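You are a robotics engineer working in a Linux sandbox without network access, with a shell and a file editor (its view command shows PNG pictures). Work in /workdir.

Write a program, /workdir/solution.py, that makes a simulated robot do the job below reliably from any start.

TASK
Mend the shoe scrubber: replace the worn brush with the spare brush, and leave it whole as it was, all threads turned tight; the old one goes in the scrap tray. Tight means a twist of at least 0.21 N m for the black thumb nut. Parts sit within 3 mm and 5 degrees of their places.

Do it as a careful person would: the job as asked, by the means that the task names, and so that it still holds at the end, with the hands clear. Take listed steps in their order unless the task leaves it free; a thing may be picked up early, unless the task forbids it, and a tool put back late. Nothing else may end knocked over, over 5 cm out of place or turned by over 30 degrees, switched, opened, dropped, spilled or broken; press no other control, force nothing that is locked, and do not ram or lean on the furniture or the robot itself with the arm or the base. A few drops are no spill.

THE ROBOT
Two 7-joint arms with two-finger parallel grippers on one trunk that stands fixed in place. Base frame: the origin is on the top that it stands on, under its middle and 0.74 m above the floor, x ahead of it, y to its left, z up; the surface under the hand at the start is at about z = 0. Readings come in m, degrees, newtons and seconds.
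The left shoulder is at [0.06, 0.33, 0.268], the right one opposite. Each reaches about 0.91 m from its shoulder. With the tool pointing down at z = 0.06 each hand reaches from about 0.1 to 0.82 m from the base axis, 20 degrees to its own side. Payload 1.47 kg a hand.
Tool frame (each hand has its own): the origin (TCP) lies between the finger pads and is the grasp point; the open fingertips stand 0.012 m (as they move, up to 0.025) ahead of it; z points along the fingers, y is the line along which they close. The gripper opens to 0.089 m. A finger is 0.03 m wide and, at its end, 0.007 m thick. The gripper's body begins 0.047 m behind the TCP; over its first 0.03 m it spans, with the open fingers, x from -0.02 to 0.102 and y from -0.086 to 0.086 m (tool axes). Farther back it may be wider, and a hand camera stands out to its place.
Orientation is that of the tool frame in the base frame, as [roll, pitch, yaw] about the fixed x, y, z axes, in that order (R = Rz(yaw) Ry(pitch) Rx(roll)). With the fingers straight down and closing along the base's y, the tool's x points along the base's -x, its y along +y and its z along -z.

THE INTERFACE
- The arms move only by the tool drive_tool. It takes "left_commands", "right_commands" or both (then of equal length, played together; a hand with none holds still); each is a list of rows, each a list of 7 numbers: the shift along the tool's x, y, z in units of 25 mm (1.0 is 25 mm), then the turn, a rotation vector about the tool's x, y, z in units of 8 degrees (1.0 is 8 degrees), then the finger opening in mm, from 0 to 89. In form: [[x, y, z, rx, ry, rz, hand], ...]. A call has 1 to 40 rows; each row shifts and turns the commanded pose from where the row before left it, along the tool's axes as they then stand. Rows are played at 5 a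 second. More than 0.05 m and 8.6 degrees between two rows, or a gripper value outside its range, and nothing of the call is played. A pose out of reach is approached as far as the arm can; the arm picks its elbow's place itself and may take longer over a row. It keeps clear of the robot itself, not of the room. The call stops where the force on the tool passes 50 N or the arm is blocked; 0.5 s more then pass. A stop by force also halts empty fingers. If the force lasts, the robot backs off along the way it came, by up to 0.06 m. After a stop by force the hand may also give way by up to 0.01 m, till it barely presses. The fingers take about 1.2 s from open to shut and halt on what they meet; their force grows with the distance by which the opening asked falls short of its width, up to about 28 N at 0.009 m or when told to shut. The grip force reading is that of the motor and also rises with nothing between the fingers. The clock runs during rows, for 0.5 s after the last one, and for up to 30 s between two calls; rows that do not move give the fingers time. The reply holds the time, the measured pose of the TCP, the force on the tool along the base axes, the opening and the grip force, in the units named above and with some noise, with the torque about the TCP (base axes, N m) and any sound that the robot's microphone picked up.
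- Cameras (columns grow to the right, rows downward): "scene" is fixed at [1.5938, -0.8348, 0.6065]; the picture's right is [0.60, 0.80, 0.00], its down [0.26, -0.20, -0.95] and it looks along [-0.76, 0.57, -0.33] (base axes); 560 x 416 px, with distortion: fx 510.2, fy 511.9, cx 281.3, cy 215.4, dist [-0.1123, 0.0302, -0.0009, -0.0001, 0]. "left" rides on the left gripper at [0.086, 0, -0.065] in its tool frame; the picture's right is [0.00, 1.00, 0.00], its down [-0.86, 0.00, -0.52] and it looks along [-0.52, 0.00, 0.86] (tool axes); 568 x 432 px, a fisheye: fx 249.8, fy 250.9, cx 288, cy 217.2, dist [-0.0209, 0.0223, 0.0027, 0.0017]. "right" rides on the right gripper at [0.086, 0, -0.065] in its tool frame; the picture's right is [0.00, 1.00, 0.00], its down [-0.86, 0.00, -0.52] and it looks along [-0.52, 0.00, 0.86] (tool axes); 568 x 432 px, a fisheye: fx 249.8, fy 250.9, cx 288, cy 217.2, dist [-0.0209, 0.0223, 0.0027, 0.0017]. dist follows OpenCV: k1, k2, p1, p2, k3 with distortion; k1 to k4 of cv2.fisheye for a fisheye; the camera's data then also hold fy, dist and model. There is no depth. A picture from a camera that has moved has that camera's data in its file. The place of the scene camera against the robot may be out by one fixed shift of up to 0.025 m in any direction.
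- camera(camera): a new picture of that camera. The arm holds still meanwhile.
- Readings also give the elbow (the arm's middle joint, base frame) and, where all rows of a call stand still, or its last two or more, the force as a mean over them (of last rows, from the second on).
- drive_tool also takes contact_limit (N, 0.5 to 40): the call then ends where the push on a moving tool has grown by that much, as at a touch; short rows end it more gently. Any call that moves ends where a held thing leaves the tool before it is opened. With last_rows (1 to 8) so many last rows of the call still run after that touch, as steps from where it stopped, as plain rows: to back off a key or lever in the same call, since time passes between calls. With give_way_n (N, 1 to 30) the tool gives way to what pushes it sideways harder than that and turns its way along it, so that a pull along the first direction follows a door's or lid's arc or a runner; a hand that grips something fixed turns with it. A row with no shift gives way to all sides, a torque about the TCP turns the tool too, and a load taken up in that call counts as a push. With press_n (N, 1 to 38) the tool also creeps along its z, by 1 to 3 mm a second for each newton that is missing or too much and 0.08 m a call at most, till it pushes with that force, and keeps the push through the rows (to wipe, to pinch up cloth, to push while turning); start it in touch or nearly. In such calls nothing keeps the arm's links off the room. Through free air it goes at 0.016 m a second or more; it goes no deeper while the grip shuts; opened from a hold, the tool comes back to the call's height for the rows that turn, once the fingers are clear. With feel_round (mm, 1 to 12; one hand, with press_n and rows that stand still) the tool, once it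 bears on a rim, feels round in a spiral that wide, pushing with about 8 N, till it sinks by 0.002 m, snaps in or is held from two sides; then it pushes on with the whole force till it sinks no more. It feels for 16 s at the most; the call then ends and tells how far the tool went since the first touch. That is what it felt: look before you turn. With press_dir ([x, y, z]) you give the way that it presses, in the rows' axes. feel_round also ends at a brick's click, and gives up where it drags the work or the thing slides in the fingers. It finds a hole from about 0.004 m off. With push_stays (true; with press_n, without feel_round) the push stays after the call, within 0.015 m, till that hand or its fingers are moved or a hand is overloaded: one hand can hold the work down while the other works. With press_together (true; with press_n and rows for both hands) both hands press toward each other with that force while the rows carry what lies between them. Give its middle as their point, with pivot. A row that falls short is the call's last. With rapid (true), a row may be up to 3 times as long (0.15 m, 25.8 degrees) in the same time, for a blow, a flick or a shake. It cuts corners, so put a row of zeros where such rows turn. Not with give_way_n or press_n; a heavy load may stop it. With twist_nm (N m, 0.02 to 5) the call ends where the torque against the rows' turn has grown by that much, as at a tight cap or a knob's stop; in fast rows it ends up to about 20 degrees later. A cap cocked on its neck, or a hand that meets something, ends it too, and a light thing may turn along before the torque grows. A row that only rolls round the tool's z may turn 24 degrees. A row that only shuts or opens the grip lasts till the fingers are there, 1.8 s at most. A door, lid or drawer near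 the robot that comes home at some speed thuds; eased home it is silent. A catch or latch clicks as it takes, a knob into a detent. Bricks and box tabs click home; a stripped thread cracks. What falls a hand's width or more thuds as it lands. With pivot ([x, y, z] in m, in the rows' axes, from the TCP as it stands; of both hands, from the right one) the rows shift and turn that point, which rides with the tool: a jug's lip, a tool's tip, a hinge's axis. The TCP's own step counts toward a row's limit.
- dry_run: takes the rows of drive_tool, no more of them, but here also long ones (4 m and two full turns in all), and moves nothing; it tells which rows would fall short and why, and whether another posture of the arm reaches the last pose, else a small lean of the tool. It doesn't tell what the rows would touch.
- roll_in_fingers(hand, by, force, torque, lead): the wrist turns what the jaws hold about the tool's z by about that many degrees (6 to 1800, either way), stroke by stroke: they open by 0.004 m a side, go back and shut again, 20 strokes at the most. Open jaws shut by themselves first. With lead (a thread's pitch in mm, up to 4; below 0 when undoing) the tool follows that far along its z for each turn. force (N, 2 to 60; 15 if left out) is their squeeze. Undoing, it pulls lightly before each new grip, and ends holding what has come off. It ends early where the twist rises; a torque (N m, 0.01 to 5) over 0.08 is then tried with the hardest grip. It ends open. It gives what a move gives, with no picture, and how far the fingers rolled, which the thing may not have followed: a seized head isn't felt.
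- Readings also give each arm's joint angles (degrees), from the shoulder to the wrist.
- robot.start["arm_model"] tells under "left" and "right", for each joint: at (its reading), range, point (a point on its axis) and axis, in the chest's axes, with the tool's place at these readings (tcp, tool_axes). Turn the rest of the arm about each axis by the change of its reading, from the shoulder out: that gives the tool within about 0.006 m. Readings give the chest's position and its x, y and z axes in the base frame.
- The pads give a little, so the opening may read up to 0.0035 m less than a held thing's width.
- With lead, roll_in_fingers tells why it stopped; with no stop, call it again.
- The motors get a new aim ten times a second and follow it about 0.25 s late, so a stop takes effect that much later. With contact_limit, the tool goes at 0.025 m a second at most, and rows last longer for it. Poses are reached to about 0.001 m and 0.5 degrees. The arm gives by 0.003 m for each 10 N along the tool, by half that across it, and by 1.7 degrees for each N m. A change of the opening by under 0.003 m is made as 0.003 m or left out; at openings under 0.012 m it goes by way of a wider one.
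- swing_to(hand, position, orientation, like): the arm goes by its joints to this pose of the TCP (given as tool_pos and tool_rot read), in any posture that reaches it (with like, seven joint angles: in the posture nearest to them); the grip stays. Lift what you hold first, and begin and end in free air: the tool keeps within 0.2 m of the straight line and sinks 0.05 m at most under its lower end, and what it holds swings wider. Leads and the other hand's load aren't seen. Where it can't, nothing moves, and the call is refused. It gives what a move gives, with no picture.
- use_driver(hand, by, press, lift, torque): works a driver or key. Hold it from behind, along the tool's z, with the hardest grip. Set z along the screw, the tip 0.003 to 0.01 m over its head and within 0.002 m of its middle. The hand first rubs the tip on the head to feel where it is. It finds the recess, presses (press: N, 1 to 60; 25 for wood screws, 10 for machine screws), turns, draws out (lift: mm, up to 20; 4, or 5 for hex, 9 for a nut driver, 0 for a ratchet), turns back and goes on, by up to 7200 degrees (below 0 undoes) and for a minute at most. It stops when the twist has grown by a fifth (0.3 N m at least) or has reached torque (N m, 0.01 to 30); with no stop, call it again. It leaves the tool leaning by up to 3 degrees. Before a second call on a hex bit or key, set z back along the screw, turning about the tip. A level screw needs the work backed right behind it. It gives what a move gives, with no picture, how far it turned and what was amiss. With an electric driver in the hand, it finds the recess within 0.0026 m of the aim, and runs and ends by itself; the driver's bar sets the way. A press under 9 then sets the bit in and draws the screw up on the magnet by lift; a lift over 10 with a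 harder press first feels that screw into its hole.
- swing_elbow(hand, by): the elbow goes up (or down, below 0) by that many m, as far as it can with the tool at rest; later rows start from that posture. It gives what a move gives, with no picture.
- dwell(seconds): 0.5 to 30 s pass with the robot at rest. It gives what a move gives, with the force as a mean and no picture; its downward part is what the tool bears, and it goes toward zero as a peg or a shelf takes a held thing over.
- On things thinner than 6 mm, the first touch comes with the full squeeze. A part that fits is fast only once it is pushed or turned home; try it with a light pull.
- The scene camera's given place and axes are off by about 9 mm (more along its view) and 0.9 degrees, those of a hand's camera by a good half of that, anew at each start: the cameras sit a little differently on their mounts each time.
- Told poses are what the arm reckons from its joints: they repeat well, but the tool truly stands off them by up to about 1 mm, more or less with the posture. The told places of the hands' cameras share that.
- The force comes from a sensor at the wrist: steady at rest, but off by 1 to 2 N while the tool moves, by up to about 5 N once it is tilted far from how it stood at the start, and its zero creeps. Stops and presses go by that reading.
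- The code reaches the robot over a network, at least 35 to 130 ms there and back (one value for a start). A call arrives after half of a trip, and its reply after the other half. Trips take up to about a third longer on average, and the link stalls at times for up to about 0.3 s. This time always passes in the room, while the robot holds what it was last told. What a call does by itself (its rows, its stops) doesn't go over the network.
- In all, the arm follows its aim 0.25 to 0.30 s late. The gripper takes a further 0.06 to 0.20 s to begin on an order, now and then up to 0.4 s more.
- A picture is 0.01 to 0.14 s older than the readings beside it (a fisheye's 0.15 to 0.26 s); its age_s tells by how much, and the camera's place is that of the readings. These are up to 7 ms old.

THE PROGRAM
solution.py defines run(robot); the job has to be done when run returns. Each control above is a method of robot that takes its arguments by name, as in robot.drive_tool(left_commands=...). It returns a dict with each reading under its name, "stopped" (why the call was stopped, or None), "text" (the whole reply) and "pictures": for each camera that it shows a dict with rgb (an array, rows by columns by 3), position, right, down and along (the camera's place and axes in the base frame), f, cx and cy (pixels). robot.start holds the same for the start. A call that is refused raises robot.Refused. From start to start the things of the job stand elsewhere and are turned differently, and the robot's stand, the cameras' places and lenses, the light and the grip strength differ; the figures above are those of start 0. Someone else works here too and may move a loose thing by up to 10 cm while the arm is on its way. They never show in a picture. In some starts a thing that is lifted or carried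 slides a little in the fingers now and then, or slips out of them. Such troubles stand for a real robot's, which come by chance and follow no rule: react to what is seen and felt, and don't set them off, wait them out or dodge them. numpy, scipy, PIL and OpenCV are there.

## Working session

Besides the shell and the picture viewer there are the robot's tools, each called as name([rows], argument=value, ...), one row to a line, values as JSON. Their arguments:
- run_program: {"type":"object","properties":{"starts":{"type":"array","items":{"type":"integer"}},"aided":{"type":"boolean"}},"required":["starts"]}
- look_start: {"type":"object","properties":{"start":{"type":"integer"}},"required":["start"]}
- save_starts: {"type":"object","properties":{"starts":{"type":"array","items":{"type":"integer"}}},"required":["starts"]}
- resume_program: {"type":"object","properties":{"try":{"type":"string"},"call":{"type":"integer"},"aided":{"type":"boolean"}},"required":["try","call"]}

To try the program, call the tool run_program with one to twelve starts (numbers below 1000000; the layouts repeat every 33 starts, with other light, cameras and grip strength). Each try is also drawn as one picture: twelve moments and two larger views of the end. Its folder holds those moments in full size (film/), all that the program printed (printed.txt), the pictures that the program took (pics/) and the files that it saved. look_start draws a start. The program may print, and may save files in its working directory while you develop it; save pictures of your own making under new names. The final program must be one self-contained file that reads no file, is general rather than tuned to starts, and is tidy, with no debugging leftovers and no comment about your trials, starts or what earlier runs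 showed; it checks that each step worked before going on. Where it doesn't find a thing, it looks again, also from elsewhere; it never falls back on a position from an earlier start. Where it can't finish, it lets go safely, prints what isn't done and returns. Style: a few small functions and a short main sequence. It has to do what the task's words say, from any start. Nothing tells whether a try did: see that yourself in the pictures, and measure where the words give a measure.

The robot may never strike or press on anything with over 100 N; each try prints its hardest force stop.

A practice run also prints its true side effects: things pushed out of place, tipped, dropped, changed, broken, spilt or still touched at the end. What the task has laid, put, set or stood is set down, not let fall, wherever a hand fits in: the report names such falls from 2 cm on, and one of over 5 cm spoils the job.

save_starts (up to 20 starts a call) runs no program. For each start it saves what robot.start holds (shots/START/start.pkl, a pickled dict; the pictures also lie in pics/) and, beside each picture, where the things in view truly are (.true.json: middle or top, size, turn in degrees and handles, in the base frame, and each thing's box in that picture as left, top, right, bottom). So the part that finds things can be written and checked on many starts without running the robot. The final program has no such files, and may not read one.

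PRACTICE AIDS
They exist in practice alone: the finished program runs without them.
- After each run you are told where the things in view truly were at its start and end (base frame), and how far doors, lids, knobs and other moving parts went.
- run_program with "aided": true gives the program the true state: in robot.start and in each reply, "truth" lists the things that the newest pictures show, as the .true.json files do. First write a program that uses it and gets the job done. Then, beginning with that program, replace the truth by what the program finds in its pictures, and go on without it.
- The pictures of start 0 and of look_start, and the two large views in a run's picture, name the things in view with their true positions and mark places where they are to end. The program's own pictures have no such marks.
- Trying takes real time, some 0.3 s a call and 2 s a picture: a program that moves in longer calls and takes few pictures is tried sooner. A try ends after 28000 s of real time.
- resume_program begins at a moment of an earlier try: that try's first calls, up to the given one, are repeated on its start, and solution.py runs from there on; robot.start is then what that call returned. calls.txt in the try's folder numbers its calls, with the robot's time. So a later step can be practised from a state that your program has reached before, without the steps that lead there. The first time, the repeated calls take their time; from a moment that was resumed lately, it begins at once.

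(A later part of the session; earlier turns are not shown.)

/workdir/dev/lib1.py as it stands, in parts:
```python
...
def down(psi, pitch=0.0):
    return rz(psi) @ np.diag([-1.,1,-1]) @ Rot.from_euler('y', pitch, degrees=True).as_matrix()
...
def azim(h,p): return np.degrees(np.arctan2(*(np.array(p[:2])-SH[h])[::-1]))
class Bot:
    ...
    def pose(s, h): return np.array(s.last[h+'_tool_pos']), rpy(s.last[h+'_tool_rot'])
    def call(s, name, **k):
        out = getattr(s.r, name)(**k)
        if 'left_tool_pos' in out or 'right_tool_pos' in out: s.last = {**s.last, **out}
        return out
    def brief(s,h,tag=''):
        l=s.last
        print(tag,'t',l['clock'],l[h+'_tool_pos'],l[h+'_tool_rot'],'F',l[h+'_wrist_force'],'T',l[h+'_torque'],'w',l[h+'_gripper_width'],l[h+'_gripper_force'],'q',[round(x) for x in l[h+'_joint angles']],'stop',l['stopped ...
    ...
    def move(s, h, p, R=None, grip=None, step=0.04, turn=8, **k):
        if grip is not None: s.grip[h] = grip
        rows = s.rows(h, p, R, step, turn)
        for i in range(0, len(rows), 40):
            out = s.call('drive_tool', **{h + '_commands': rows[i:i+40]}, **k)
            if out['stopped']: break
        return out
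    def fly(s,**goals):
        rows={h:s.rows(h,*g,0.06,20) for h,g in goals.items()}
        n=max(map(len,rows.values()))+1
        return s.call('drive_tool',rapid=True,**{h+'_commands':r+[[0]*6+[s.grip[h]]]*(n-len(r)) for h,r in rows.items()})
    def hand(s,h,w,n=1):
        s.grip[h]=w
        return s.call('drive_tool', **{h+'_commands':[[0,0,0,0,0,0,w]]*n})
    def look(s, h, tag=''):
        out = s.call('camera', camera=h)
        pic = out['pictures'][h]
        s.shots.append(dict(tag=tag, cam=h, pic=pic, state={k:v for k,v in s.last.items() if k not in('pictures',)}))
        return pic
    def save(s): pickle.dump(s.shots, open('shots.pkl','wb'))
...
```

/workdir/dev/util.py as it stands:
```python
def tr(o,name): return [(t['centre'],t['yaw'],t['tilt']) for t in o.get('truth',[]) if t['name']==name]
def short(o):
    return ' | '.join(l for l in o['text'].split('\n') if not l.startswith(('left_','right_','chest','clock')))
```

View /workdir/v/a.png

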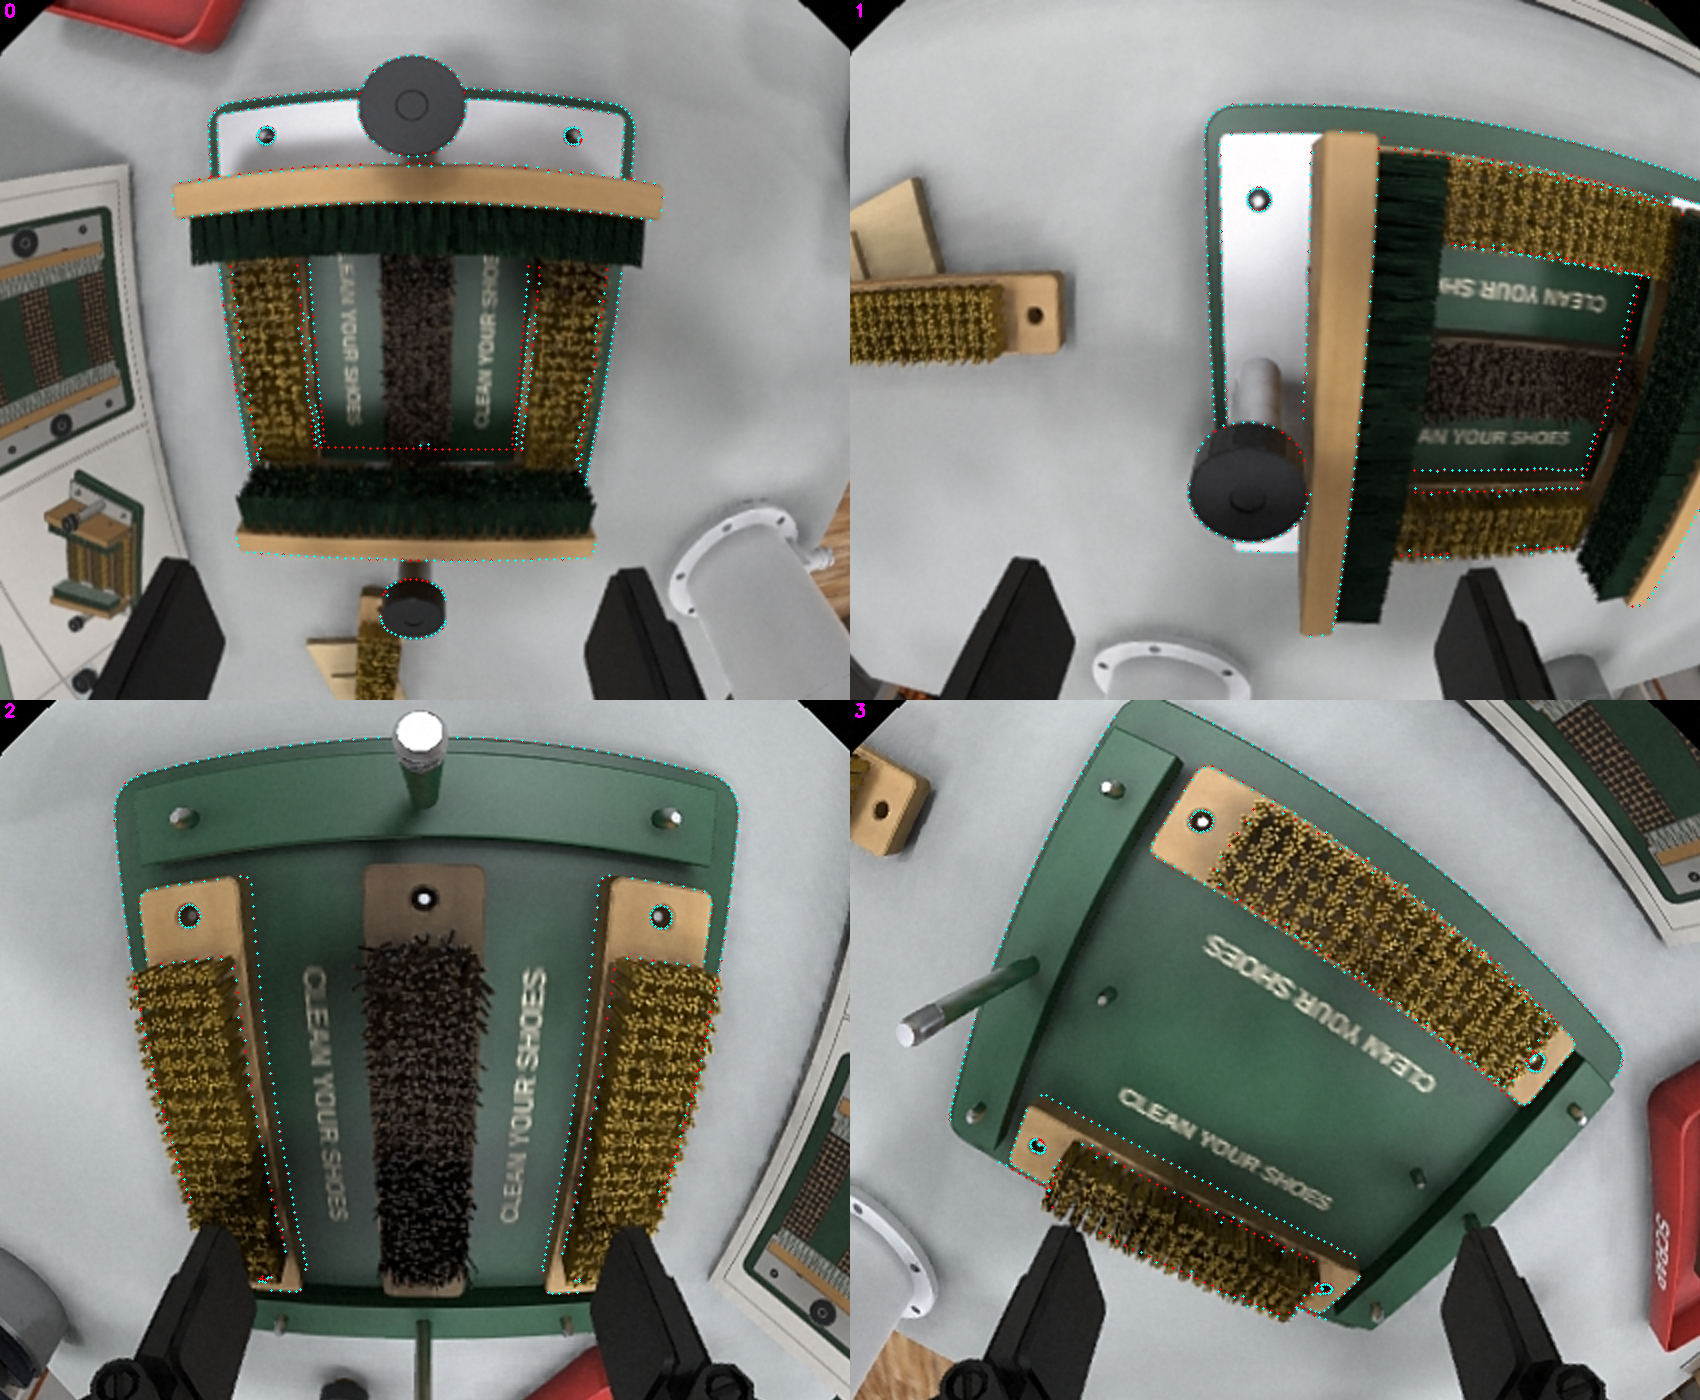

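```bash
cd /workdir/dev; cat > p7.py <<'E'
import sys
def run(robot):
    sys.stdout=open('log.txt','w')
    b=Bot(robot); h='right'
    b.fly(left=([0.145,0.65,0.32],down(255)))
    P=np.array([0.3076,0.0259,0.111]); az=azim(h,P)+180
    b.fly(right=(P+[0,0,0.08],down(az-140))); b.brief(h)
    o=b.call('swing_elbow',hand=h,by=0.2); b.brief(h,'elbow'); print(short(o))
    b.move(h,P,down(az-140),grip=44,step=0.02); b.brief(h)
    def drive(rows,**k): return b.call('drive_tool',right_commands=rows,**k)
    S=lambda w,n=1:[[0,0,0,0,0,0,w]]*n
    b.hand(h,20)
    for i in range(5):
        drive([[0,0,0,0,0,-3/8,20]]+S(20,2)); b.brief(h,'loosen')
    drive([[0,0,0,0,0,15/8/2,20]]*2+S(20,2)); b.brief(h,'back again')
    for i in range(9):
        drive(S(20)+[[0,0,-0.98/12/25,0,0,-23.5/8,20]]*12+S(20,2),rapid=True); b.brief(h,'turned')
        if i==8: break
        drive(S(42)+[[0,0,0,0,0,23.5/8,42]]*12+S(42)); b.brief(h,'back')
    b.grip[h]=20
    p,R=b.pose(h); b.move(h,p+[0,0,0.03],step=0.005,contact_limit=5); b.brief(h,'up'); b.look(h); print(tr(b.last,'black thumb nut'))
    for off in ([0,0],[.001,0],[.002,0],[.003,0],[0,.0015],[0,.0025],[0,0]):
        q=np.array([P[0]+off[0],P[1]+off[1],0.128])
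        b.move(h,q); b.move(h,q); b.brief(h,f'over {off}')
        b.move(h,q-[0,0,0.014],step=0.001,contact_limit=4); b.call('dwell',seconds=0.5); b.brief(h,'  down')
    for i in range(10):
        o=drive(S(20)+[[0,0,0.98/12/25,0,0,23.5/8,20]]*12+S(20,2),rapid=True,twist_nm=0.1) if i<7 else drive(S(20)+[[0,0,0.98/36/25,0,0,7.8/8,20]]*36+S(20,2),twist_nm=0.1)
        b.brief(h,'turned'); b.look(h); print(tr(b.last,'black thumb nut'))
        if o['stopped']: break
        drive(S(42)+[[0,0,0,0,0,-23.5/8,42]]*12+S(42)); b.brief(h,'back')
    for i in range(25):
        o=drive([[0,0,0,0,0,3/8,20]]+S(20,2)); b.brief(h,'tight'); print(short(o))
    b.hand(h,44); b.look(h); print(tr(b.last,'black thumb nut'),tr(b.last,'shoe scrubber base'))
    b.save(); sys.stdout.flush()
E
cat lib1.py util.py p7.py > ../solution.py
```

```text
(no output)
```

run_program(starts=[1], aided=true)

```text
start 1: the program ran to its end; ended at 229 s after 111 calls; force stops 0; side effects: none; picture: runs/009_start1/film.png
truly, at the start (base frame, m): shoe scrubber base middle [0.313, 0.134, 0.048], turned -93.0 degrees; spare brush middle [0.363, 0.414, 0.028], turned 81.0 degrees; yellow sole brush middle [0.239, 0.138, 0.023], turned -93.0 degrees; yellow sole brush middle [0.387, 0.13, 0.023], turned -93.0 degrees; green side brush middle [0.318, 0.223, 0.052], turned 87.0 degrees; green side brush middle [0.308, 0.045, 0.052], turned -93.0 degrees; black thumb nut middle [0.319, 0.242, 0.093], turned -93.0 degrees; black thumb nut middle [0.307, 0.026, 0.093], turned -93.0 degrees; worn brush middle [0.313, 0.134, 0.023], turned -93.0 degrees; scrap top [0.398, -0.16, 0.004], turned -121.0 degrees; shoe scrubber leaflet middle [0.59, 0.214, 0.133], turned -98.0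 degrees; scrap tray middle [0.398, -0.16, 0.018], turned -121.0 degrees; brush rest middle [0.381, 0.495, 0.008], turned -84.0 degrees
truly, at the end (base frame, m): shoe scrubber base middle [0.313, 0.134, 0.048], turned -93.0 degrees; spare brush middle [0.363, 0.414, 0.028], turned 81.0 degrees; yellow sole brush middle [0.239, 0.138, 0.023], turned -93.0 degrees; yellow sole brush middle [0.387, 0.13, 0.023], turned -93.0 degrees; green side brush middle [0.318, 0.223, 0.052], turned 87.0 degrees; green side brush middle [0.308, 0.045, 0.052], turned -93.0 degrees; black thumb nut middle [0.319, 0.242, 0.093], turned -93.0 degrees; black thumb nut middle [0.307, 0.026, 0.093], turned -35.0 degrees; worn brush middle [0.313, 0.134, 0.023], turned -93.0 degrees; scrap top [0.398, -0.16, 0.004], turned -121.0 degrees; scrap tray middle [0.398, -0.16, 0.018], turned -121.0 degrees; shoe scrubber leaflet middle [0.59, 0.214, 0.133], turned -98.0 degrees; brush rest middle [0.381, 0.495, 0.008], turned -84.0 degrees
```

```bash
cd /workdir; grep -v '^$' runs/009*/log.txt | sed 's/stopped in row/row/; s/(right hand)//; s/ stop None//; s/w 0.0[0-9]* //' | cut -c1-190
```

```text
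 t 7.0 [0.3079, 0.0264, 0.1901] [179.9, -0.1, -84.8] F [-0.2, -0.1, 0.5] T [0.01, -0.03, 0.01] 0.1 q [36, -4, 19, 128, 2, 56, 139]
elbow t 7.9 [0.3079, 0.0265, 0.1902] [179.9, -0.1, -84.7] F [-0.2, -0.1, 0.4] T [0.03, -0.03, 0.0] 0.0 q [36, -4, 19, 128, 2, 56, 138]
right hand out of reach, approached as far as the arm can: row 1
 t 9.2 [0.3074, 0.0259, 0.1111] [179.8, -0.1, -84.7] F [0.1, 0.0, 0.4] T [-0.01, 0.02, 0.0] 0.0 q [36, 4, 19, 134, -2, 43, 141]
loosen t 11.8 [0.3072, 0.0258, 0.1113] [-179.9, 0.0, -82.2] F [-0.4, 0.1, 0.2] T [-0.01, -0.01, -0.03] 28.3 q [36, 3, 19, 134, -2, 43, 139]
loosen t 13.0 [0.3072, 0.0258, 0.1113] [-180.0, 0.0, -79.1] F [-0.3, -0.1, 0.3] T [0.04, -0.03, -0.04] 28.5 q [36, 3, 19, 134, -2, 43, 136]
loosen t 14.2 [0.3072, 0.0258, 0.1113] [-180.0, 0.0, -75.9] F [0.0, -0.1, 0.4] T [0.02, -0.01, -0.02] 27.4 q [36, 3, 20, 134, -2, 43, 132]
loosen t 15.4 [0.3073, 0.0258, 0.1113] [-180.0, 0.0, -73.0] F [0.0, 0.4, 0.4] T [-0.03, -0.01, -0.03] 27.6 q [36, 3, 20, 134, -2, 43, 129]
loosen t 16.6 [0.3073, 0.0259, 0.1113] [180.0, 0.0, -70.1] F [0.1, 0.2, 0.2] T [-0.02, -0.01, -0.02] 28.1 q [36, 3, 20, 134, -2, 43, 126]
back again t 18.0 [0.3072, 0.0258, 0.1113] [-179.9, 0.0, -85.0] F [-0.1, -0.4, 0.5] T [0.01, -0.04, 0.08] 27.7 q [36, 3, 19, 134, -2, 43, 141]
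turned t 21.6 [0.307, 0.0263, 0.1122] [-179.9, 0.0, -162.8] F [-1.1, 2.6, 0.0] T [-0.01, -0.03, 0.0] 27.9 q [25, 4, 30, 134, -3, 43, -140]
back t 25.4 [0.3074, 0.0258, 0.1124] [180.0, 0.0, -85.0] F [0.2, 0.1, 0.4] T [-0.02, 0.03, 0.0] 0.0 q [34, 3, 21, 134, -2, 43, 141]
turned t 29.4 [0.3064, 0.026, 0.1134] [180.0, -0.1, -162.8] F [-3.4, 1.5, 1.0] T [0.02, -0.06, -0.02] 28.1 q [24, 3, 31, 134, -2, 43, -140]
back t 33.2 [0.3078, 0.0256, 0.1134] [-179.9, 0.1, -85.1] F [-0.1, 0.1, 0.2] T [-0.03, -0.02, 0.0] 0.0 q [34, 3, 22, 134, -2, 43, 142]
turned t 37.4 [0.3064, 0.0259, 0.1144] [-180.0, -0.1, -162.8] F [-2.5, 2.2, 0.5] T [-0.04, 0.0, -0.02] 27.2 q [24, 3, 31, 134, -2, 43, -140]
back t 41.1 [0.3073, 0.0261, 0.1149] [-179.9, 0.1, -84.9] F [0.0, 0.1, 0.5] T [-0.02, 0.01, 0.01] 0.1 q [33, 3, 22, 134, -2, 43, 141]
turned t 45.3 [0.3068, 0.0262, 0.1158] [179.9, 0.1, -162.5] F [-0.9, 3.3, -0.3] T [-0.03, -0.01, -0.02] 25.2 q [24, 3, 32, 134, -2, 43, -141]
back t 49.1 [0.3071, 0.0252, 0.1159] [-179.8, 0.2, -84.9] F [-0.2, -0.2, 0.4] T [0.02, -0.02, 0.0] 0.0 q [32, 3, 23, 134, -2, 43, 141]
turned t 53.1 [0.3068, 0.026, 0.1169] [179.9, -0.2, -162.6] F [-2.5, 1.5, 1.0] T [0.01, 0.0, -0.02] 28.2 q [24, 3, 32, 134, -2, 44, -141]
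back t 56.9 [0.3074, 0.0254, 0.1168] [-179.9, 0.3, -85.2] F [0.1, 0.0, 0.3] T [0.0, 0.01, 0.01] 0.1 q [32, 2, 24, 134, -1, 43, 141]
turned t 60.9 [0.3063, 0.0261, 0.1188] [-179.9, 0.1, -162.9] F [-2.8, 0.4, 1.4] T [-0.1, 0.07, 0.0] 28.5 q [24, 2, 32, 134, -2, 44, -140]
back t 64.7 [0.3074, 0.026, 0.1183] [-179.8, 0.1, -85.1] F [0.0, -0.1, 0.2] T [0.01, 0.0, 0.0] 0.0 q [31, 2, 24, 134, -2, 44, 142]
turned t 68.8 [0.3067, 0.0262, 0.1194] [-179.9, -0.1, -162.5] F [-3.0, 1.4, 1.0] T [0.01, -0.02, -0.03] 25.7 q [24, 3, 32, 134, -2, 44, -141]
back t 72.4 [0.3073, 0.0251, 0.12] [-179.8, 0.4, -85.1] F [-0.2, 0.0, -0.1] T [0.0, -0.03, 0.0] 0.0 q [31, 2, 24, 134, -1, 44, 141]
turned t 76.6 [0.3065, 0.0259, 0.1205] [-179.9, -0.2, -162.5] F [-3.5, 1.5, 0.9] T [0.0, 0.1, 0.0] 27.9 q [24, 2, 31, 134, -2, 44, -141]
back t 80.2 [0.3067, 0.0261, 0.121] [-179.7, 0.1, -85.1] F [0.0, 0.1, 0.4] T [-0.02, -0.01, 0.0] 0.0 q [31, 2, 25, 134, -1, 44, 142]
turned t 84.2 [0.3066, 0.0258, 0.1215] [179.7, 0.0, -162.8] F [-3.1, 1.9, 0.2] T [0.04, 0.05, 0.0] 28.0 q [24, 2, 31, 134, -1, 44, -141]
up t 86.0 [0.3077, 0.0256, 0.1526] [179.7, 0.2, -163.2] F [0.0, 0.0, -0.3] T [-0.01, 0.0, 0.0] 27.7 q [24, -2, 31, 132, 1, 49, -143]
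[([0.319, 0.242, 0.093], -93.0, 0), ([0.309, 0.026, 0.133], -74.0, 1)]
over [0, 0] t 87.6 [0.308, 0.0255, 0.1276] [179.7, 0.2, -163.2] F [-0.1, 0.1, -0.2] T [-0.02, -0.02, 0.0] 27.6 q [24, 1, 31, 134, -1, 45, -141]
  down t 90.2 [0.3081, 0.0256, 0.1265] [179.8, 0.2, -163.2] F [-0.2, -0.1, 0.3] T [0.0, -0.04, 0.0] 28.2 q [24, 2, 31, 134, -1, 45, -141]
over [0.001, 0] t 91.9 [0.309, 0.0259, 0.1283] [179.7, 0.2, -163.2] F [0.0, -0.1, 0.0] T [0.0, -0.01, 0.0] 27.4 q [24, 1, 31, 133, -1, 45, -141]
  down t 94.4 [0.3085, 0.0262, 0.1265] [179.8, 0.2, -163.2] F [-0.2, -0.1, 0.5] T [-0.01, 0.01, 0.0] 27.3 q [24, 2, 31, 134, -1, 45, -141]
over [0.002, 0] t 96.0 [0.3093, 0.0265, 0.1282] [179.8, 0.2, -163.2] F [0.3, -0.1, -0.1] T [0.01, 0.04, 0.01] 27.8 q [24, 2, 31, 133, -1, 45, -141]
  down t 98.8 [0.3097, 0.0267, 0.1266] [179.8, 0.2, -163.2] F [0.1, -0.2, 0.4] T [0.0, 0.02, 0.0] 28.1 q [24, 2, 31, 133, -1, 45, -141]
over [0.003, 0] t 100.3 [0.3101, 0.0259, 0.1285] [179.7, 0.2, -163.2] F [0.0, 0.1, 0.1] T [-0.02, 0.0, 0.0] 28.3 q [24, 2, 31, 133, -1, 45, -141]
  down t 103.0 [0.3107, 0.0262, 0.1267] [179.8, 0.2, -163.2] F [-0.1, -0.1, 0.5] T [-0.01, -0.01, 0.01] 27.9 q [24, 2, 31, 133, -1, 45, -141]
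over [0, 0.0015] t 104.6 [0.3076, 0.0271, 0.1286] [179.7, 0.2, -163.2] F [-0.1, -0.1, -0.1] T [0.0, -0.02, 0.0] 27.8 q [24, 1, 31, 133, -1, 45, -141]
  down t 107.0 [0.3077, 0.0274, 0.1266] [179.7, 0.2, -163.2] F [-0.1, 0.0, 0.3] T [0.01, 0.0, 0.0] 28.3 q [24, 2, 31, 133, -1, 45, -141]
over [0, 0.0025] t 108.6 [0.3081, 0.0283, 0.1284] [179.8, 0.2, -163.2] F [-0.2, 0.2, 0.1] T [-0.04, -0.03, 0.0] 28.2 q [24, 2, 31, 133, -1, 45, -141]
  down t 111.2 [0.3081, 0.0288, 0.1267] [179.8, 0.2, -163.2] F [-0.5, -0.1, 0.4] T [-0.01, -0.03, 0.0] 27.3 q [24, 2, 31, 133, -1, 45, -140]
over [0, 0] t 112.8 [0.3079, 0.0264, 0.1277] [179.7, 0.2, -163.2] F [0.0, -0.2, -0.2] T [0.02, 0.0, 0.0] 28.1 q [24, 2, 31, 133, -1, 45, -141]
  down t 115.4 [0.3081, 0.0268, 0.1266] [179.8, 0.2, -163.2] F [-0.3, 0.1, 0.1] T [-0.03, -0.03, 0.0] 27.9 q [24, 2, 31, 133, -1, 45, -141]
turned t 119.0 [0.3073, 0.026, 0.1256] [-179.9, -0.1, -84.7] F [-0.1, 0.0, -0.1] T [0.0, -0.02, -0.01] 28.3 q [29, 2, 26, 133, -1, 45, 141]
[([0.319, 0.242, 0.093], -93.0, 0), ([0.307, 0.027, 0.106], 5.0, 0)]
back t 122.7 [0.3075, 0.0263, 0.1253] [180.0, -0.1, -163.0] F [-0.2, -0.1, 0.2] T [0.01, -0.03, 0.0] 0.1 q [24, 2, 31, 133, -1, 45, -141]
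turned t 127.7 [0.3074, 0.0268, 0.1244] [179.9, 0.3, -85.2] F [-1.6, 2.1, 0.0] T [-0.01, -0.03, -0.01] 27.3 q [30, 2, 25, 134, -1, 45, 141]
[([0.319, 0.242, 0.093], -93.0, 0), ([0.307, 0.026, 0.1], 82.0, 0)]
back t 131.5 [0.308, 0.0264, 0.1241] [179.9, 0.0, -162.9] F [-0.2, 0.0, -0.1] T [-0.01, -0.03, 0.0] 0.0 q [24, 2, 31, 133, -2, 45, -141]
turned t 136.5 [0.3071, 0.0269, 0.1232] [179.8, 0.1, -85.2] F [-0.8, 2.9, 0.1] T [-0.06, 0.08, -0.02] 24.6 q [30, 2, 25, 133, -1, 45, 141]
[([0.319, 0.242, 0.093], -93.0, 0), ([0.307, 0.026, 0.099], 161.0, 0)]
back t 140.4 [0.3081, 0.0263, 0.1229] [179.8, -0.1, -162.9] F [0.1, -0.1, 0.1] T [0.01, 0.0, 0.0] 0.1 q [24, 2, 31, 133, -1, 45, -141]
turned t 145.8 [0.3071, 0.0271, 0.122] [179.9, 0.1, -85.0] F [-0.8, 2.4, 0.1] T [-0.01, 0.1, 0.02] 27.9 q [31, 2, 25, 133, -1, 44, 141]
[([0.319, 0.242, 0.093], -93.0, 0), ([0.307, 0.026, 0.098], -121.0, 0)]
back t 149.6 [0.3079, 0.026, 0.1221] [179.9, 0.2, -162.8] F [-0.1, 0.1, -0.1] T [-0.03, -0.02, -0.01] 0.2 q [24, 2, 31, 134, -2, 44, -141]
turned t 154.8 [0.3074, 0.0269, 0.1213] [179.9, 0.1, -84.9] F [-1.4, 2.0, 2.1] T [-0.01, 0.04, 0.01] 27.9 q [31, 2, 24, 134, -1, 44, 141]
[([0.319, 0.242, 0.093], -93.0, 0), ([0.307, 0.026, 0.097], -43.0, 0)]
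back t 158.7 [0.3074, 0.0262, 0.1201] [179.8, 0.0, -162.7] F [0.0, 0.0, 0.0] T [-0.01, 0.01, -0.01] 0.1 q [24, 2, 31, 134, -2, 44, -141]
turned t 164.1 [0.3072, 0.0268, 0.1193] [179.9, 0.2, -85.2] F [-1.7, 2.0, 0.0] T [0.0, -0.02, 0.01] 27.9 q [31, 2, 24, 134, -1, 44, 141]
[([0.319, 0.242, 0.093], -93.0, 0), ([0.307, 0.026, 0.096], 34.0, 0)]
back t 167.7 [0.3073, 0.0263, 0.1194] [-180.0, 0.0, -162.9] F [0.1, 0.2, 0.2] T [-0.03, 0.01, 0.0] 0.1 q [24, 3, 32, 134, -2, 44, -140]
turned t 172.5 [0.3072, 0.0256, 0.1186] [-179.9, 0.2, -85.1] F [-3.5, -2.2, 1.2] T [0.06, -0.1, 0.02] 25.7 q [31, 2, 24, 134, -1, 44, 141]
[([0.319, 0.242, 0.093], -93.0, 0), ([0.307, 0.026, 0.095], 116.0, 0)]
back t 176.4 [0.308, 0.0262, 0.1182] [-180.0, -0.1, -163.1] F [0.2, 0.2, 0.0] T [-0.04, 0.02, 0.0] 0.1 q [23, 3, 32, 134, -2, 44, -140]
turned t 186.2 [0.3073, 0.0267, 0.1174] [-180.0, 0.2, -83.9] F [-1.9, 2.2, 0.2] T [0.01, -0.06, 0.03] 27.8 q [31, 3, 24, 134, -1, 44, 140]
[([0.319, 0.242, 0.093], -93.0, 0), ([0.307, 0.026, 0.094], -165.0, 0)]
back t 190.0 [0.3078, 0.0266, 0.1187] [179.8, -0.2, -161.8] F [0.1, -0.2, 0.1] T [0.01, 0.02, 0.0] 0.1 q [23, 3, 32, 134, -2, 44, -142]
turned t 198.2 [0.3067, 0.0264, 0.1179] [179.9, 0.2, 3.2] F [-0.6, -0.5, -0.1] T [0.02, 0.13, -0.09] 27.6 q [29, 3, 26, 134, -2, 44, 53] stop row 28 : the torque grew by the amount asked; th
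[([0.319, 0.242, 0.093], -93.0, 0), ([0.307, 0.026, 0.094], 0.0, 0)]
tight t 199.5 [0.3067, 0.0265, 0.1179] [179.9, 0.2, 0.8] F [-0.1, -0.2, -0.1] T [0.03, 0.04, 0.06] 28.3 q [29, 3, 26, 134, -2, 44, 56]
right joints allow a turn about the tool's z of: [120.0, -230.0]
tight t 200.6 [0.3067, 0.0265, 0.1179] [179.9, 0.2, -2.4] F [0.0, -0.1, 0.0] T [-0.02, -0.02, 0.12] 28.3 q [29, 3, 26, 134, -2, 44, 59]
right joints allow a turn about the tool's z of: [110.0, -230.0]
tight t 201.8 [0.3067, 0.0265, 0.1179] [179.9, 0.2, -5.4] F [0.4, 0.3, 0.3] T [-0.05, -0.01, 0.18] 28.3 q [29, 3, 26, 134, -2, 44, 62]
right joints allow a turn about the tool's z of: [110.0, -240.0]
tight t 203.0 [0.3067, 0.0265, 0.1179] [179.9, 0.2, -8.1] F [0.4, 0.0, 0.0] T [0.13, 0.01, 0.14] 28.1 q [30, 3, 26, 134, -2, 44, 64]
right joints allow a turn about the tool's z of: [110.0, -240.0]
tight t 204.2 [0.3067, 0.0266, 0.1179] [179.9, 0.2, -11.2] F [-0.7, -1.5, 1.0] T [0.27, -0.08, 0.11] 27.7 q [30, 3, 26, 134, -2, 44, 68]
right joints allow a turn about the tool's z of: [100.0, -240.0]
tight t 205.4 [0.3066, 0.0266, 0.1178] [-180.0, 0.2, -13.9] F [0.5, 0.3, -0.1] T [0.29, -0.04, 0.19] 27.8 q [30, 3, 26, 134, -2, 44, 70]
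right joints allow a turn about the tool's z of: [100.0, -240.0]
tight t 206.6 [0.3066, 0.0267, 0.1178] [179.8, -0.1, -16.9] F [-0.4, -1.5, 0.9] T [0.04, -0.04, 0.26] 27.8 q [30, 3, 26, 134, -2, 44, 74]
right joints allow a turn about the tool's z of: [100.0, -250.0]
tight t 207.8 [0.3065, 0.0267, 0.1178] [179.9, -0.1, -20.1] F [-0.4, -0.7, 0.0] T [0.23, -0.05, 0.14] 27.9 q [30, 3, 26, 134, -2, 44, 77]
right joints allow a turn about the tool's z of: [90.0, -250.0]
tight t 208.9 [0.3065, 0.0268, 0.1178] [179.9, 0.0, -23.1] F [0.0, -0.3, 0.7] T [-0.04, 0.04, 0.24] 27.0 q [30, 3, 26, 134, -2, 44, 80]
right joints allow a turn about the tool's z of: [90.0, -250.0]
tight t 210.1 [0.3064, 0.0268, 0.1178] [179.9, 0.0, -26.1] F [0.7, 1.0, 0.1] T [0.07, 0.04, 0.14] 28.0 q [30, 3, 25, 134, -2, 44, 83]
right joints allow a turn about the tool's z of: [90.0, -260.0]
tight t 211.3 [0.3064, 0.0269, 0.1178] [179.9, 0.0, -29.3] F [0.3, 0.2, -0.2] T [0.11, 0.05, 0.08] 28.1 q [30, 3, 25, 134, -2, 44, 86]
right joints allow a turn about the tool's z of: [90.0, -260.0]
tight t 212.5 [0.3068, 0.0266, 0.1178] [-179.9, 0.1, -32.3] F [0.3, 2.9, 0.1] T [-0.02, 0.03, 0.13] 27.7 q [30, 3, 25, 134, -2, 44, 89]
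right joints allow a turn about the tool's z of: [80.0, -260.0]
tight t 213.7 [0.3069, 0.0267, 0.1178] [180.0, -0.1, -35.5] F [0.4, 2.3, 0.0] T [0.06, 0.04, -0.02] 28.0 q [30, 3, 25, 134, -2, 44, 92]
right joints allow a turn about the tool's z of: [80.0, -270.0]
tight t 214.9 [0.307, 0.0266, 0.1178] [-180.0, -0.1, -38.5] F [1.8, 2.0, -0.1] T [0.23, 0.04, 0.12] 26.9 q [30, 3, 25, 134, -2, 44, 95]
right joints allow a turn about the tool's z of: [80.0, -270.0]
tight t 216.1 [0.3069, 0.0267, 0.1178] [-180.0, -0.1, -40.9] F [1.2, 0.9, 0.1] T [0.26, -0.04, 0.28] 26.1 q [30, 3, 25, 134, -2, 44, 98]
right joints allow a turn about the tool's z of: [70.0, -270.0]
tight t 217.3 [0.3069, 0.0267, 0.1178] [-179.9, -0.1, -44.0] F [1.0, 0.3, 0.1] T [-0.24, 0.27, 0.33] 26.3 q [30, 3, 25, 134, -2, 44, 101]
right joints allow a turn about the tool's z of: [70.0, -270.0]
tight t 218.5 [0.3069, 0.0268, 0.1177] [180.0, -0.1, -46.7] F [1.3, 1.1, -0.1] T [0.06, -0.17, 0.43] 25.6 q [31, 3, 25, 134, -2, 44, 103]
right joints allow a turn about the tool's z of: [70.0, -280.0]
tight t 219.7 [0.3069, 0.0268, 0.1177] [180.0, -0.1, -49.8] F [1.0, 0.0, -0.1] T [-0.05, -0.03, 0.31] 26.1 q [31, 3, 25, 134, -2, 44, 106]
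right joints allow a turn about the tool's z of: [60.0, -280.0]
tight t 220.8 [0.3069, 0.0269, 0.1177] [-180.0, -0.1, -52.6] F [1.3, 0.2, 0.2] T [-0.04, -0.07, 0.42] 25.8 q [31, 3, 25, 134, -2, 44, 109]
right joints allow a turn about the tool's z of: [60.0, -280.0]
tight t 222.0 [0.3069, 0.0269, 0.1177] [180.0, -0.1, -55.4] F [-0.8, -1.1, 1.3] T [0.04, -0.07, 0.65] 25.7 q [31, 3, 25, 134, -2, 44, 112]
right joints allow a turn about the tool's z of: [60.0, -290.0]
tight t 223.2 [0.3067, 0.0271, 0.1178] [179.9, -0.2, -58.3] F [0.5, 0.0, 0.2] T [-0.03, -0.14, 0.75] 27.0 q [31, 3, 24, 134, -2, 44, 115]
right joints allow a turn about the tool's z of: [60.0, -290.0]
tight t 224.4 [0.3065, 0.0274, 0.1178] [179.9, -0.2, -61.6] F [0.4, 0.4, 0.2] T [0.03, 0.14, 0.45] 27.7 q [31, 3, 24, 134, -2, 44, 118]
right joints allow a turn about the tool's z of: [50.0, -290.0]
tight t 225.6 [0.3068, 0.0268, 0.1177] [-180.0, -0.1, -64.7] F [2.4, 1.1, -0.1] T [0.06, 0.09, 0.46] 27.8 q [31, 3, 24, 134, -2, 44, 121]
right joints allow a turn about the tool's z of: [50.0, -300.0]
tight t 226.8 [0.3066, 0.0272, 0.1177] [-179.9, 0.0, -67.5] F [2.2, 2.3, 0.3] T [0.04, -0.09, 0.48] 27.6 q [31, 3, 24, 134, -2, 44, 124]
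right joints allow a turn about the tool's z of: [50.0, -300.0]
tight t 228.0 [0.3069, 0.0268, 0.1177] [-180.0, -0.2, -70.8] F [2.6, 2.1, -0.2] T [-0.04, 0.01, 0.34] 28.1 q [31, 3, 24, 134, -2, 44, 128]
right joints allow a turn about the tool's z of: [40.0, -300.0]
[([0.319, 0.242, 0.093], -93.0, 0), ([0.307, 0.026, 0.093], -35.0, 0)] [([0.313, 0.134, 0.048], -93.0, 0)]
```

```bash
cd /workdir; ls; ls dev runs; cat dev/lib1.py; cat dev/util.py
```

```text
all_true.txt
crop.py
dev
mk1.py
mk2.py
mont.py
pics
runs
shots
solution.py
start0
v
dev:
D.pkl
cal_003.pkl
cal_007.pkl
dims.py
fit0.py
lib0.py
lib1.py
p1.py
p2.py
p3.py
p4.py
p5.py
p6.py
p7.py
t1.py
util.py
vis0.py

runs:
003_start1
004_start1
005_start1
006_start1
007_start1
008_start0
008_start2
008_start20
008_start7
009_start1
import numpy as np, cv2, pickle, time
from scipy.spatial.transform import Rotation as Rot
SH={'left':np.array([0.06,0.33]),'right':np.array([0.06,-0.33])}
def rpy(r): return Rot.from_euler('xyz', r, degrees=True).as_matrix()
def rz(a): return Rot.from_euler('z', a, degrees=True).as_matrix()
def down(psi, pitch=0.0):
    return rz(psi) @ np.diag([-1.,1,-1]) @ Rot.from_euler('y', pitch, degrees=True).as_matrix()
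def wrap(a): return (a + 180) % 360 - 180
def heading(R): return np.degrees(np.arctan2(-R[0,1],R[1,1]))
def azim(h,p): return np.degrees(np.arctan2(*(np.array(p[:2])-SH[h])[::-1]))
class Bot:
    def __init__(s, robot):
        s.r = robot; s.last = robot.start; s.grip = {h: robot.start[h+'_gripper_width']*1000 for h in SH}
        s.shots = []
        for c,pic in robot.start.get('pictures',{}).items(): s.shots.append(dict(tag='start',cam=c,pic=pic,state={k:v for k,v in s.last.items() if k!='pictures'}))
    def pose(s, h): return np.array(s.last[h+'_tool_pos']), rpy(s.last[h+'_tool_rot'])
    def call(s, name, **k):
        out = getattr(s.r, name)(**k)
        if 'left_tool_pos' in out or 'right_tool_pos' in out: s.last = {**s.last, **out}
        return out
    def brief(s,h,tag=''):
        l=s.last
        print(tag,'t',l['clock'],l[h+'_tool_pos'],l[h+'_tool_rot'],'F',l[h+'_wrist_force'],'T',l[h+'_torque'],'w',l[h+'_gripper_width'],l[h+'_gripper_force'],'q',[round(x) for x in l[h+'_joint angles']],'stop',l['stopped'])
    def rows(s, h, p, R, step, turn):
        p0, R0 = s.pose(h); p=np.array(p,float); spin=0
        if R is None: R = R0
        else:
            j7=s.last[h+'_joint angles'][6]*(1 if h=='left' else -1)
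            rel0=j7+wrap(heading(R0)-azim(h,p0)-180-j7)
            spin=wrap(heading(R)-azim(h,p)-180)-rel0+wrap(azim(h,p)-azim(h,p0))
        rv = Rot.from_matrix((rz(spin)@R0).T @ R).as_rotvec()
        n = int(max(1, np.ceil(np.linalg.norm(p - p0) / step), np.ceil((np.degrees(np.linalg.norm(rv))+abs(spin)) / turn)))
        rmin=min(0.26,np.linalg.norm(p0[:2]-SH[h]),np.linalg.norm(p[:2]-SH[h]))
        rows = []; pc, Rc = p0, R0
        for i in range(1, n + 1):
            pn = p0 + (p - p0) * i / n
            d=pn[:2]-SH[h]; pn[:2]=SH[h]+d*max(1,rmin/np.linalg.norm(d))
            Rn = rz(spin*i/n) @ R0 @ Rot.from_rotvec(rv * i / n).as_matrix()
            rows.append([*(Rc.T @ (pn - pc) / 0.025), *(np.degrees(Rot.from_matrix(Rc.T @ Rn).as_rotvec()) / 8), s.grip[h]])
            pc, Rc = pn, Rn
        return [[float(x) for x in r] for r in rows]
    def move(s, h, p, R=None, grip=None, step=0.04, turn=8, **k):
        if grip is not None: s.grip[h] = grip
        rows = s.rows(h, p, R, step, turn)
        for i in range(0, len(rows), 40):
            out = s.call('drive_tool', **{h + '_commands': rows[i:i+40]}, **k)
            if out['stopped']: break
        return out
    def fly(s,**goals):
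        rows={h:s.rows(h,*g,0.06,20) for h,g in goals.items()}
        n=max(map(len,rows.values()))+1
        return s.call('drive_tool',rapid=True,**{h+'_commands':r+[[0]*6+[s.grip[h]]]*(n-len(r)) for h,r in rows.items()})
    def hand(s,h,w,n=1):
        s.grip[h]=w
        return s.call('drive_tool', **{h+'_commands':[[0,0,0,0,0,0,w]]*n})
    def look(s, h, tag=''):
        out = s.call('camera', camera=h)
        pic = out['pictures'][h]
        s.shots.append(dict(tag=tag, cam=h, pic=pic, state={k:v for k,v in s.last.items() if k not in('pictures',)}))
        return pic
    def save(s): pickle.dump(s.shots, open('shots.pkl','wb'))
def truth(b, name):
    return [t for t in b.last['truth'] if t['name']==name]
def tr(o,name): return [(t['centre'],t['yaw'],t['tilt']) for t in o.get('truth',[]) if t['name']==name]
def short(o):
    return ' | '.join(l for l in o['text'].split('\n') if not l.startswith(('left_','right_','chest','clock')))
```

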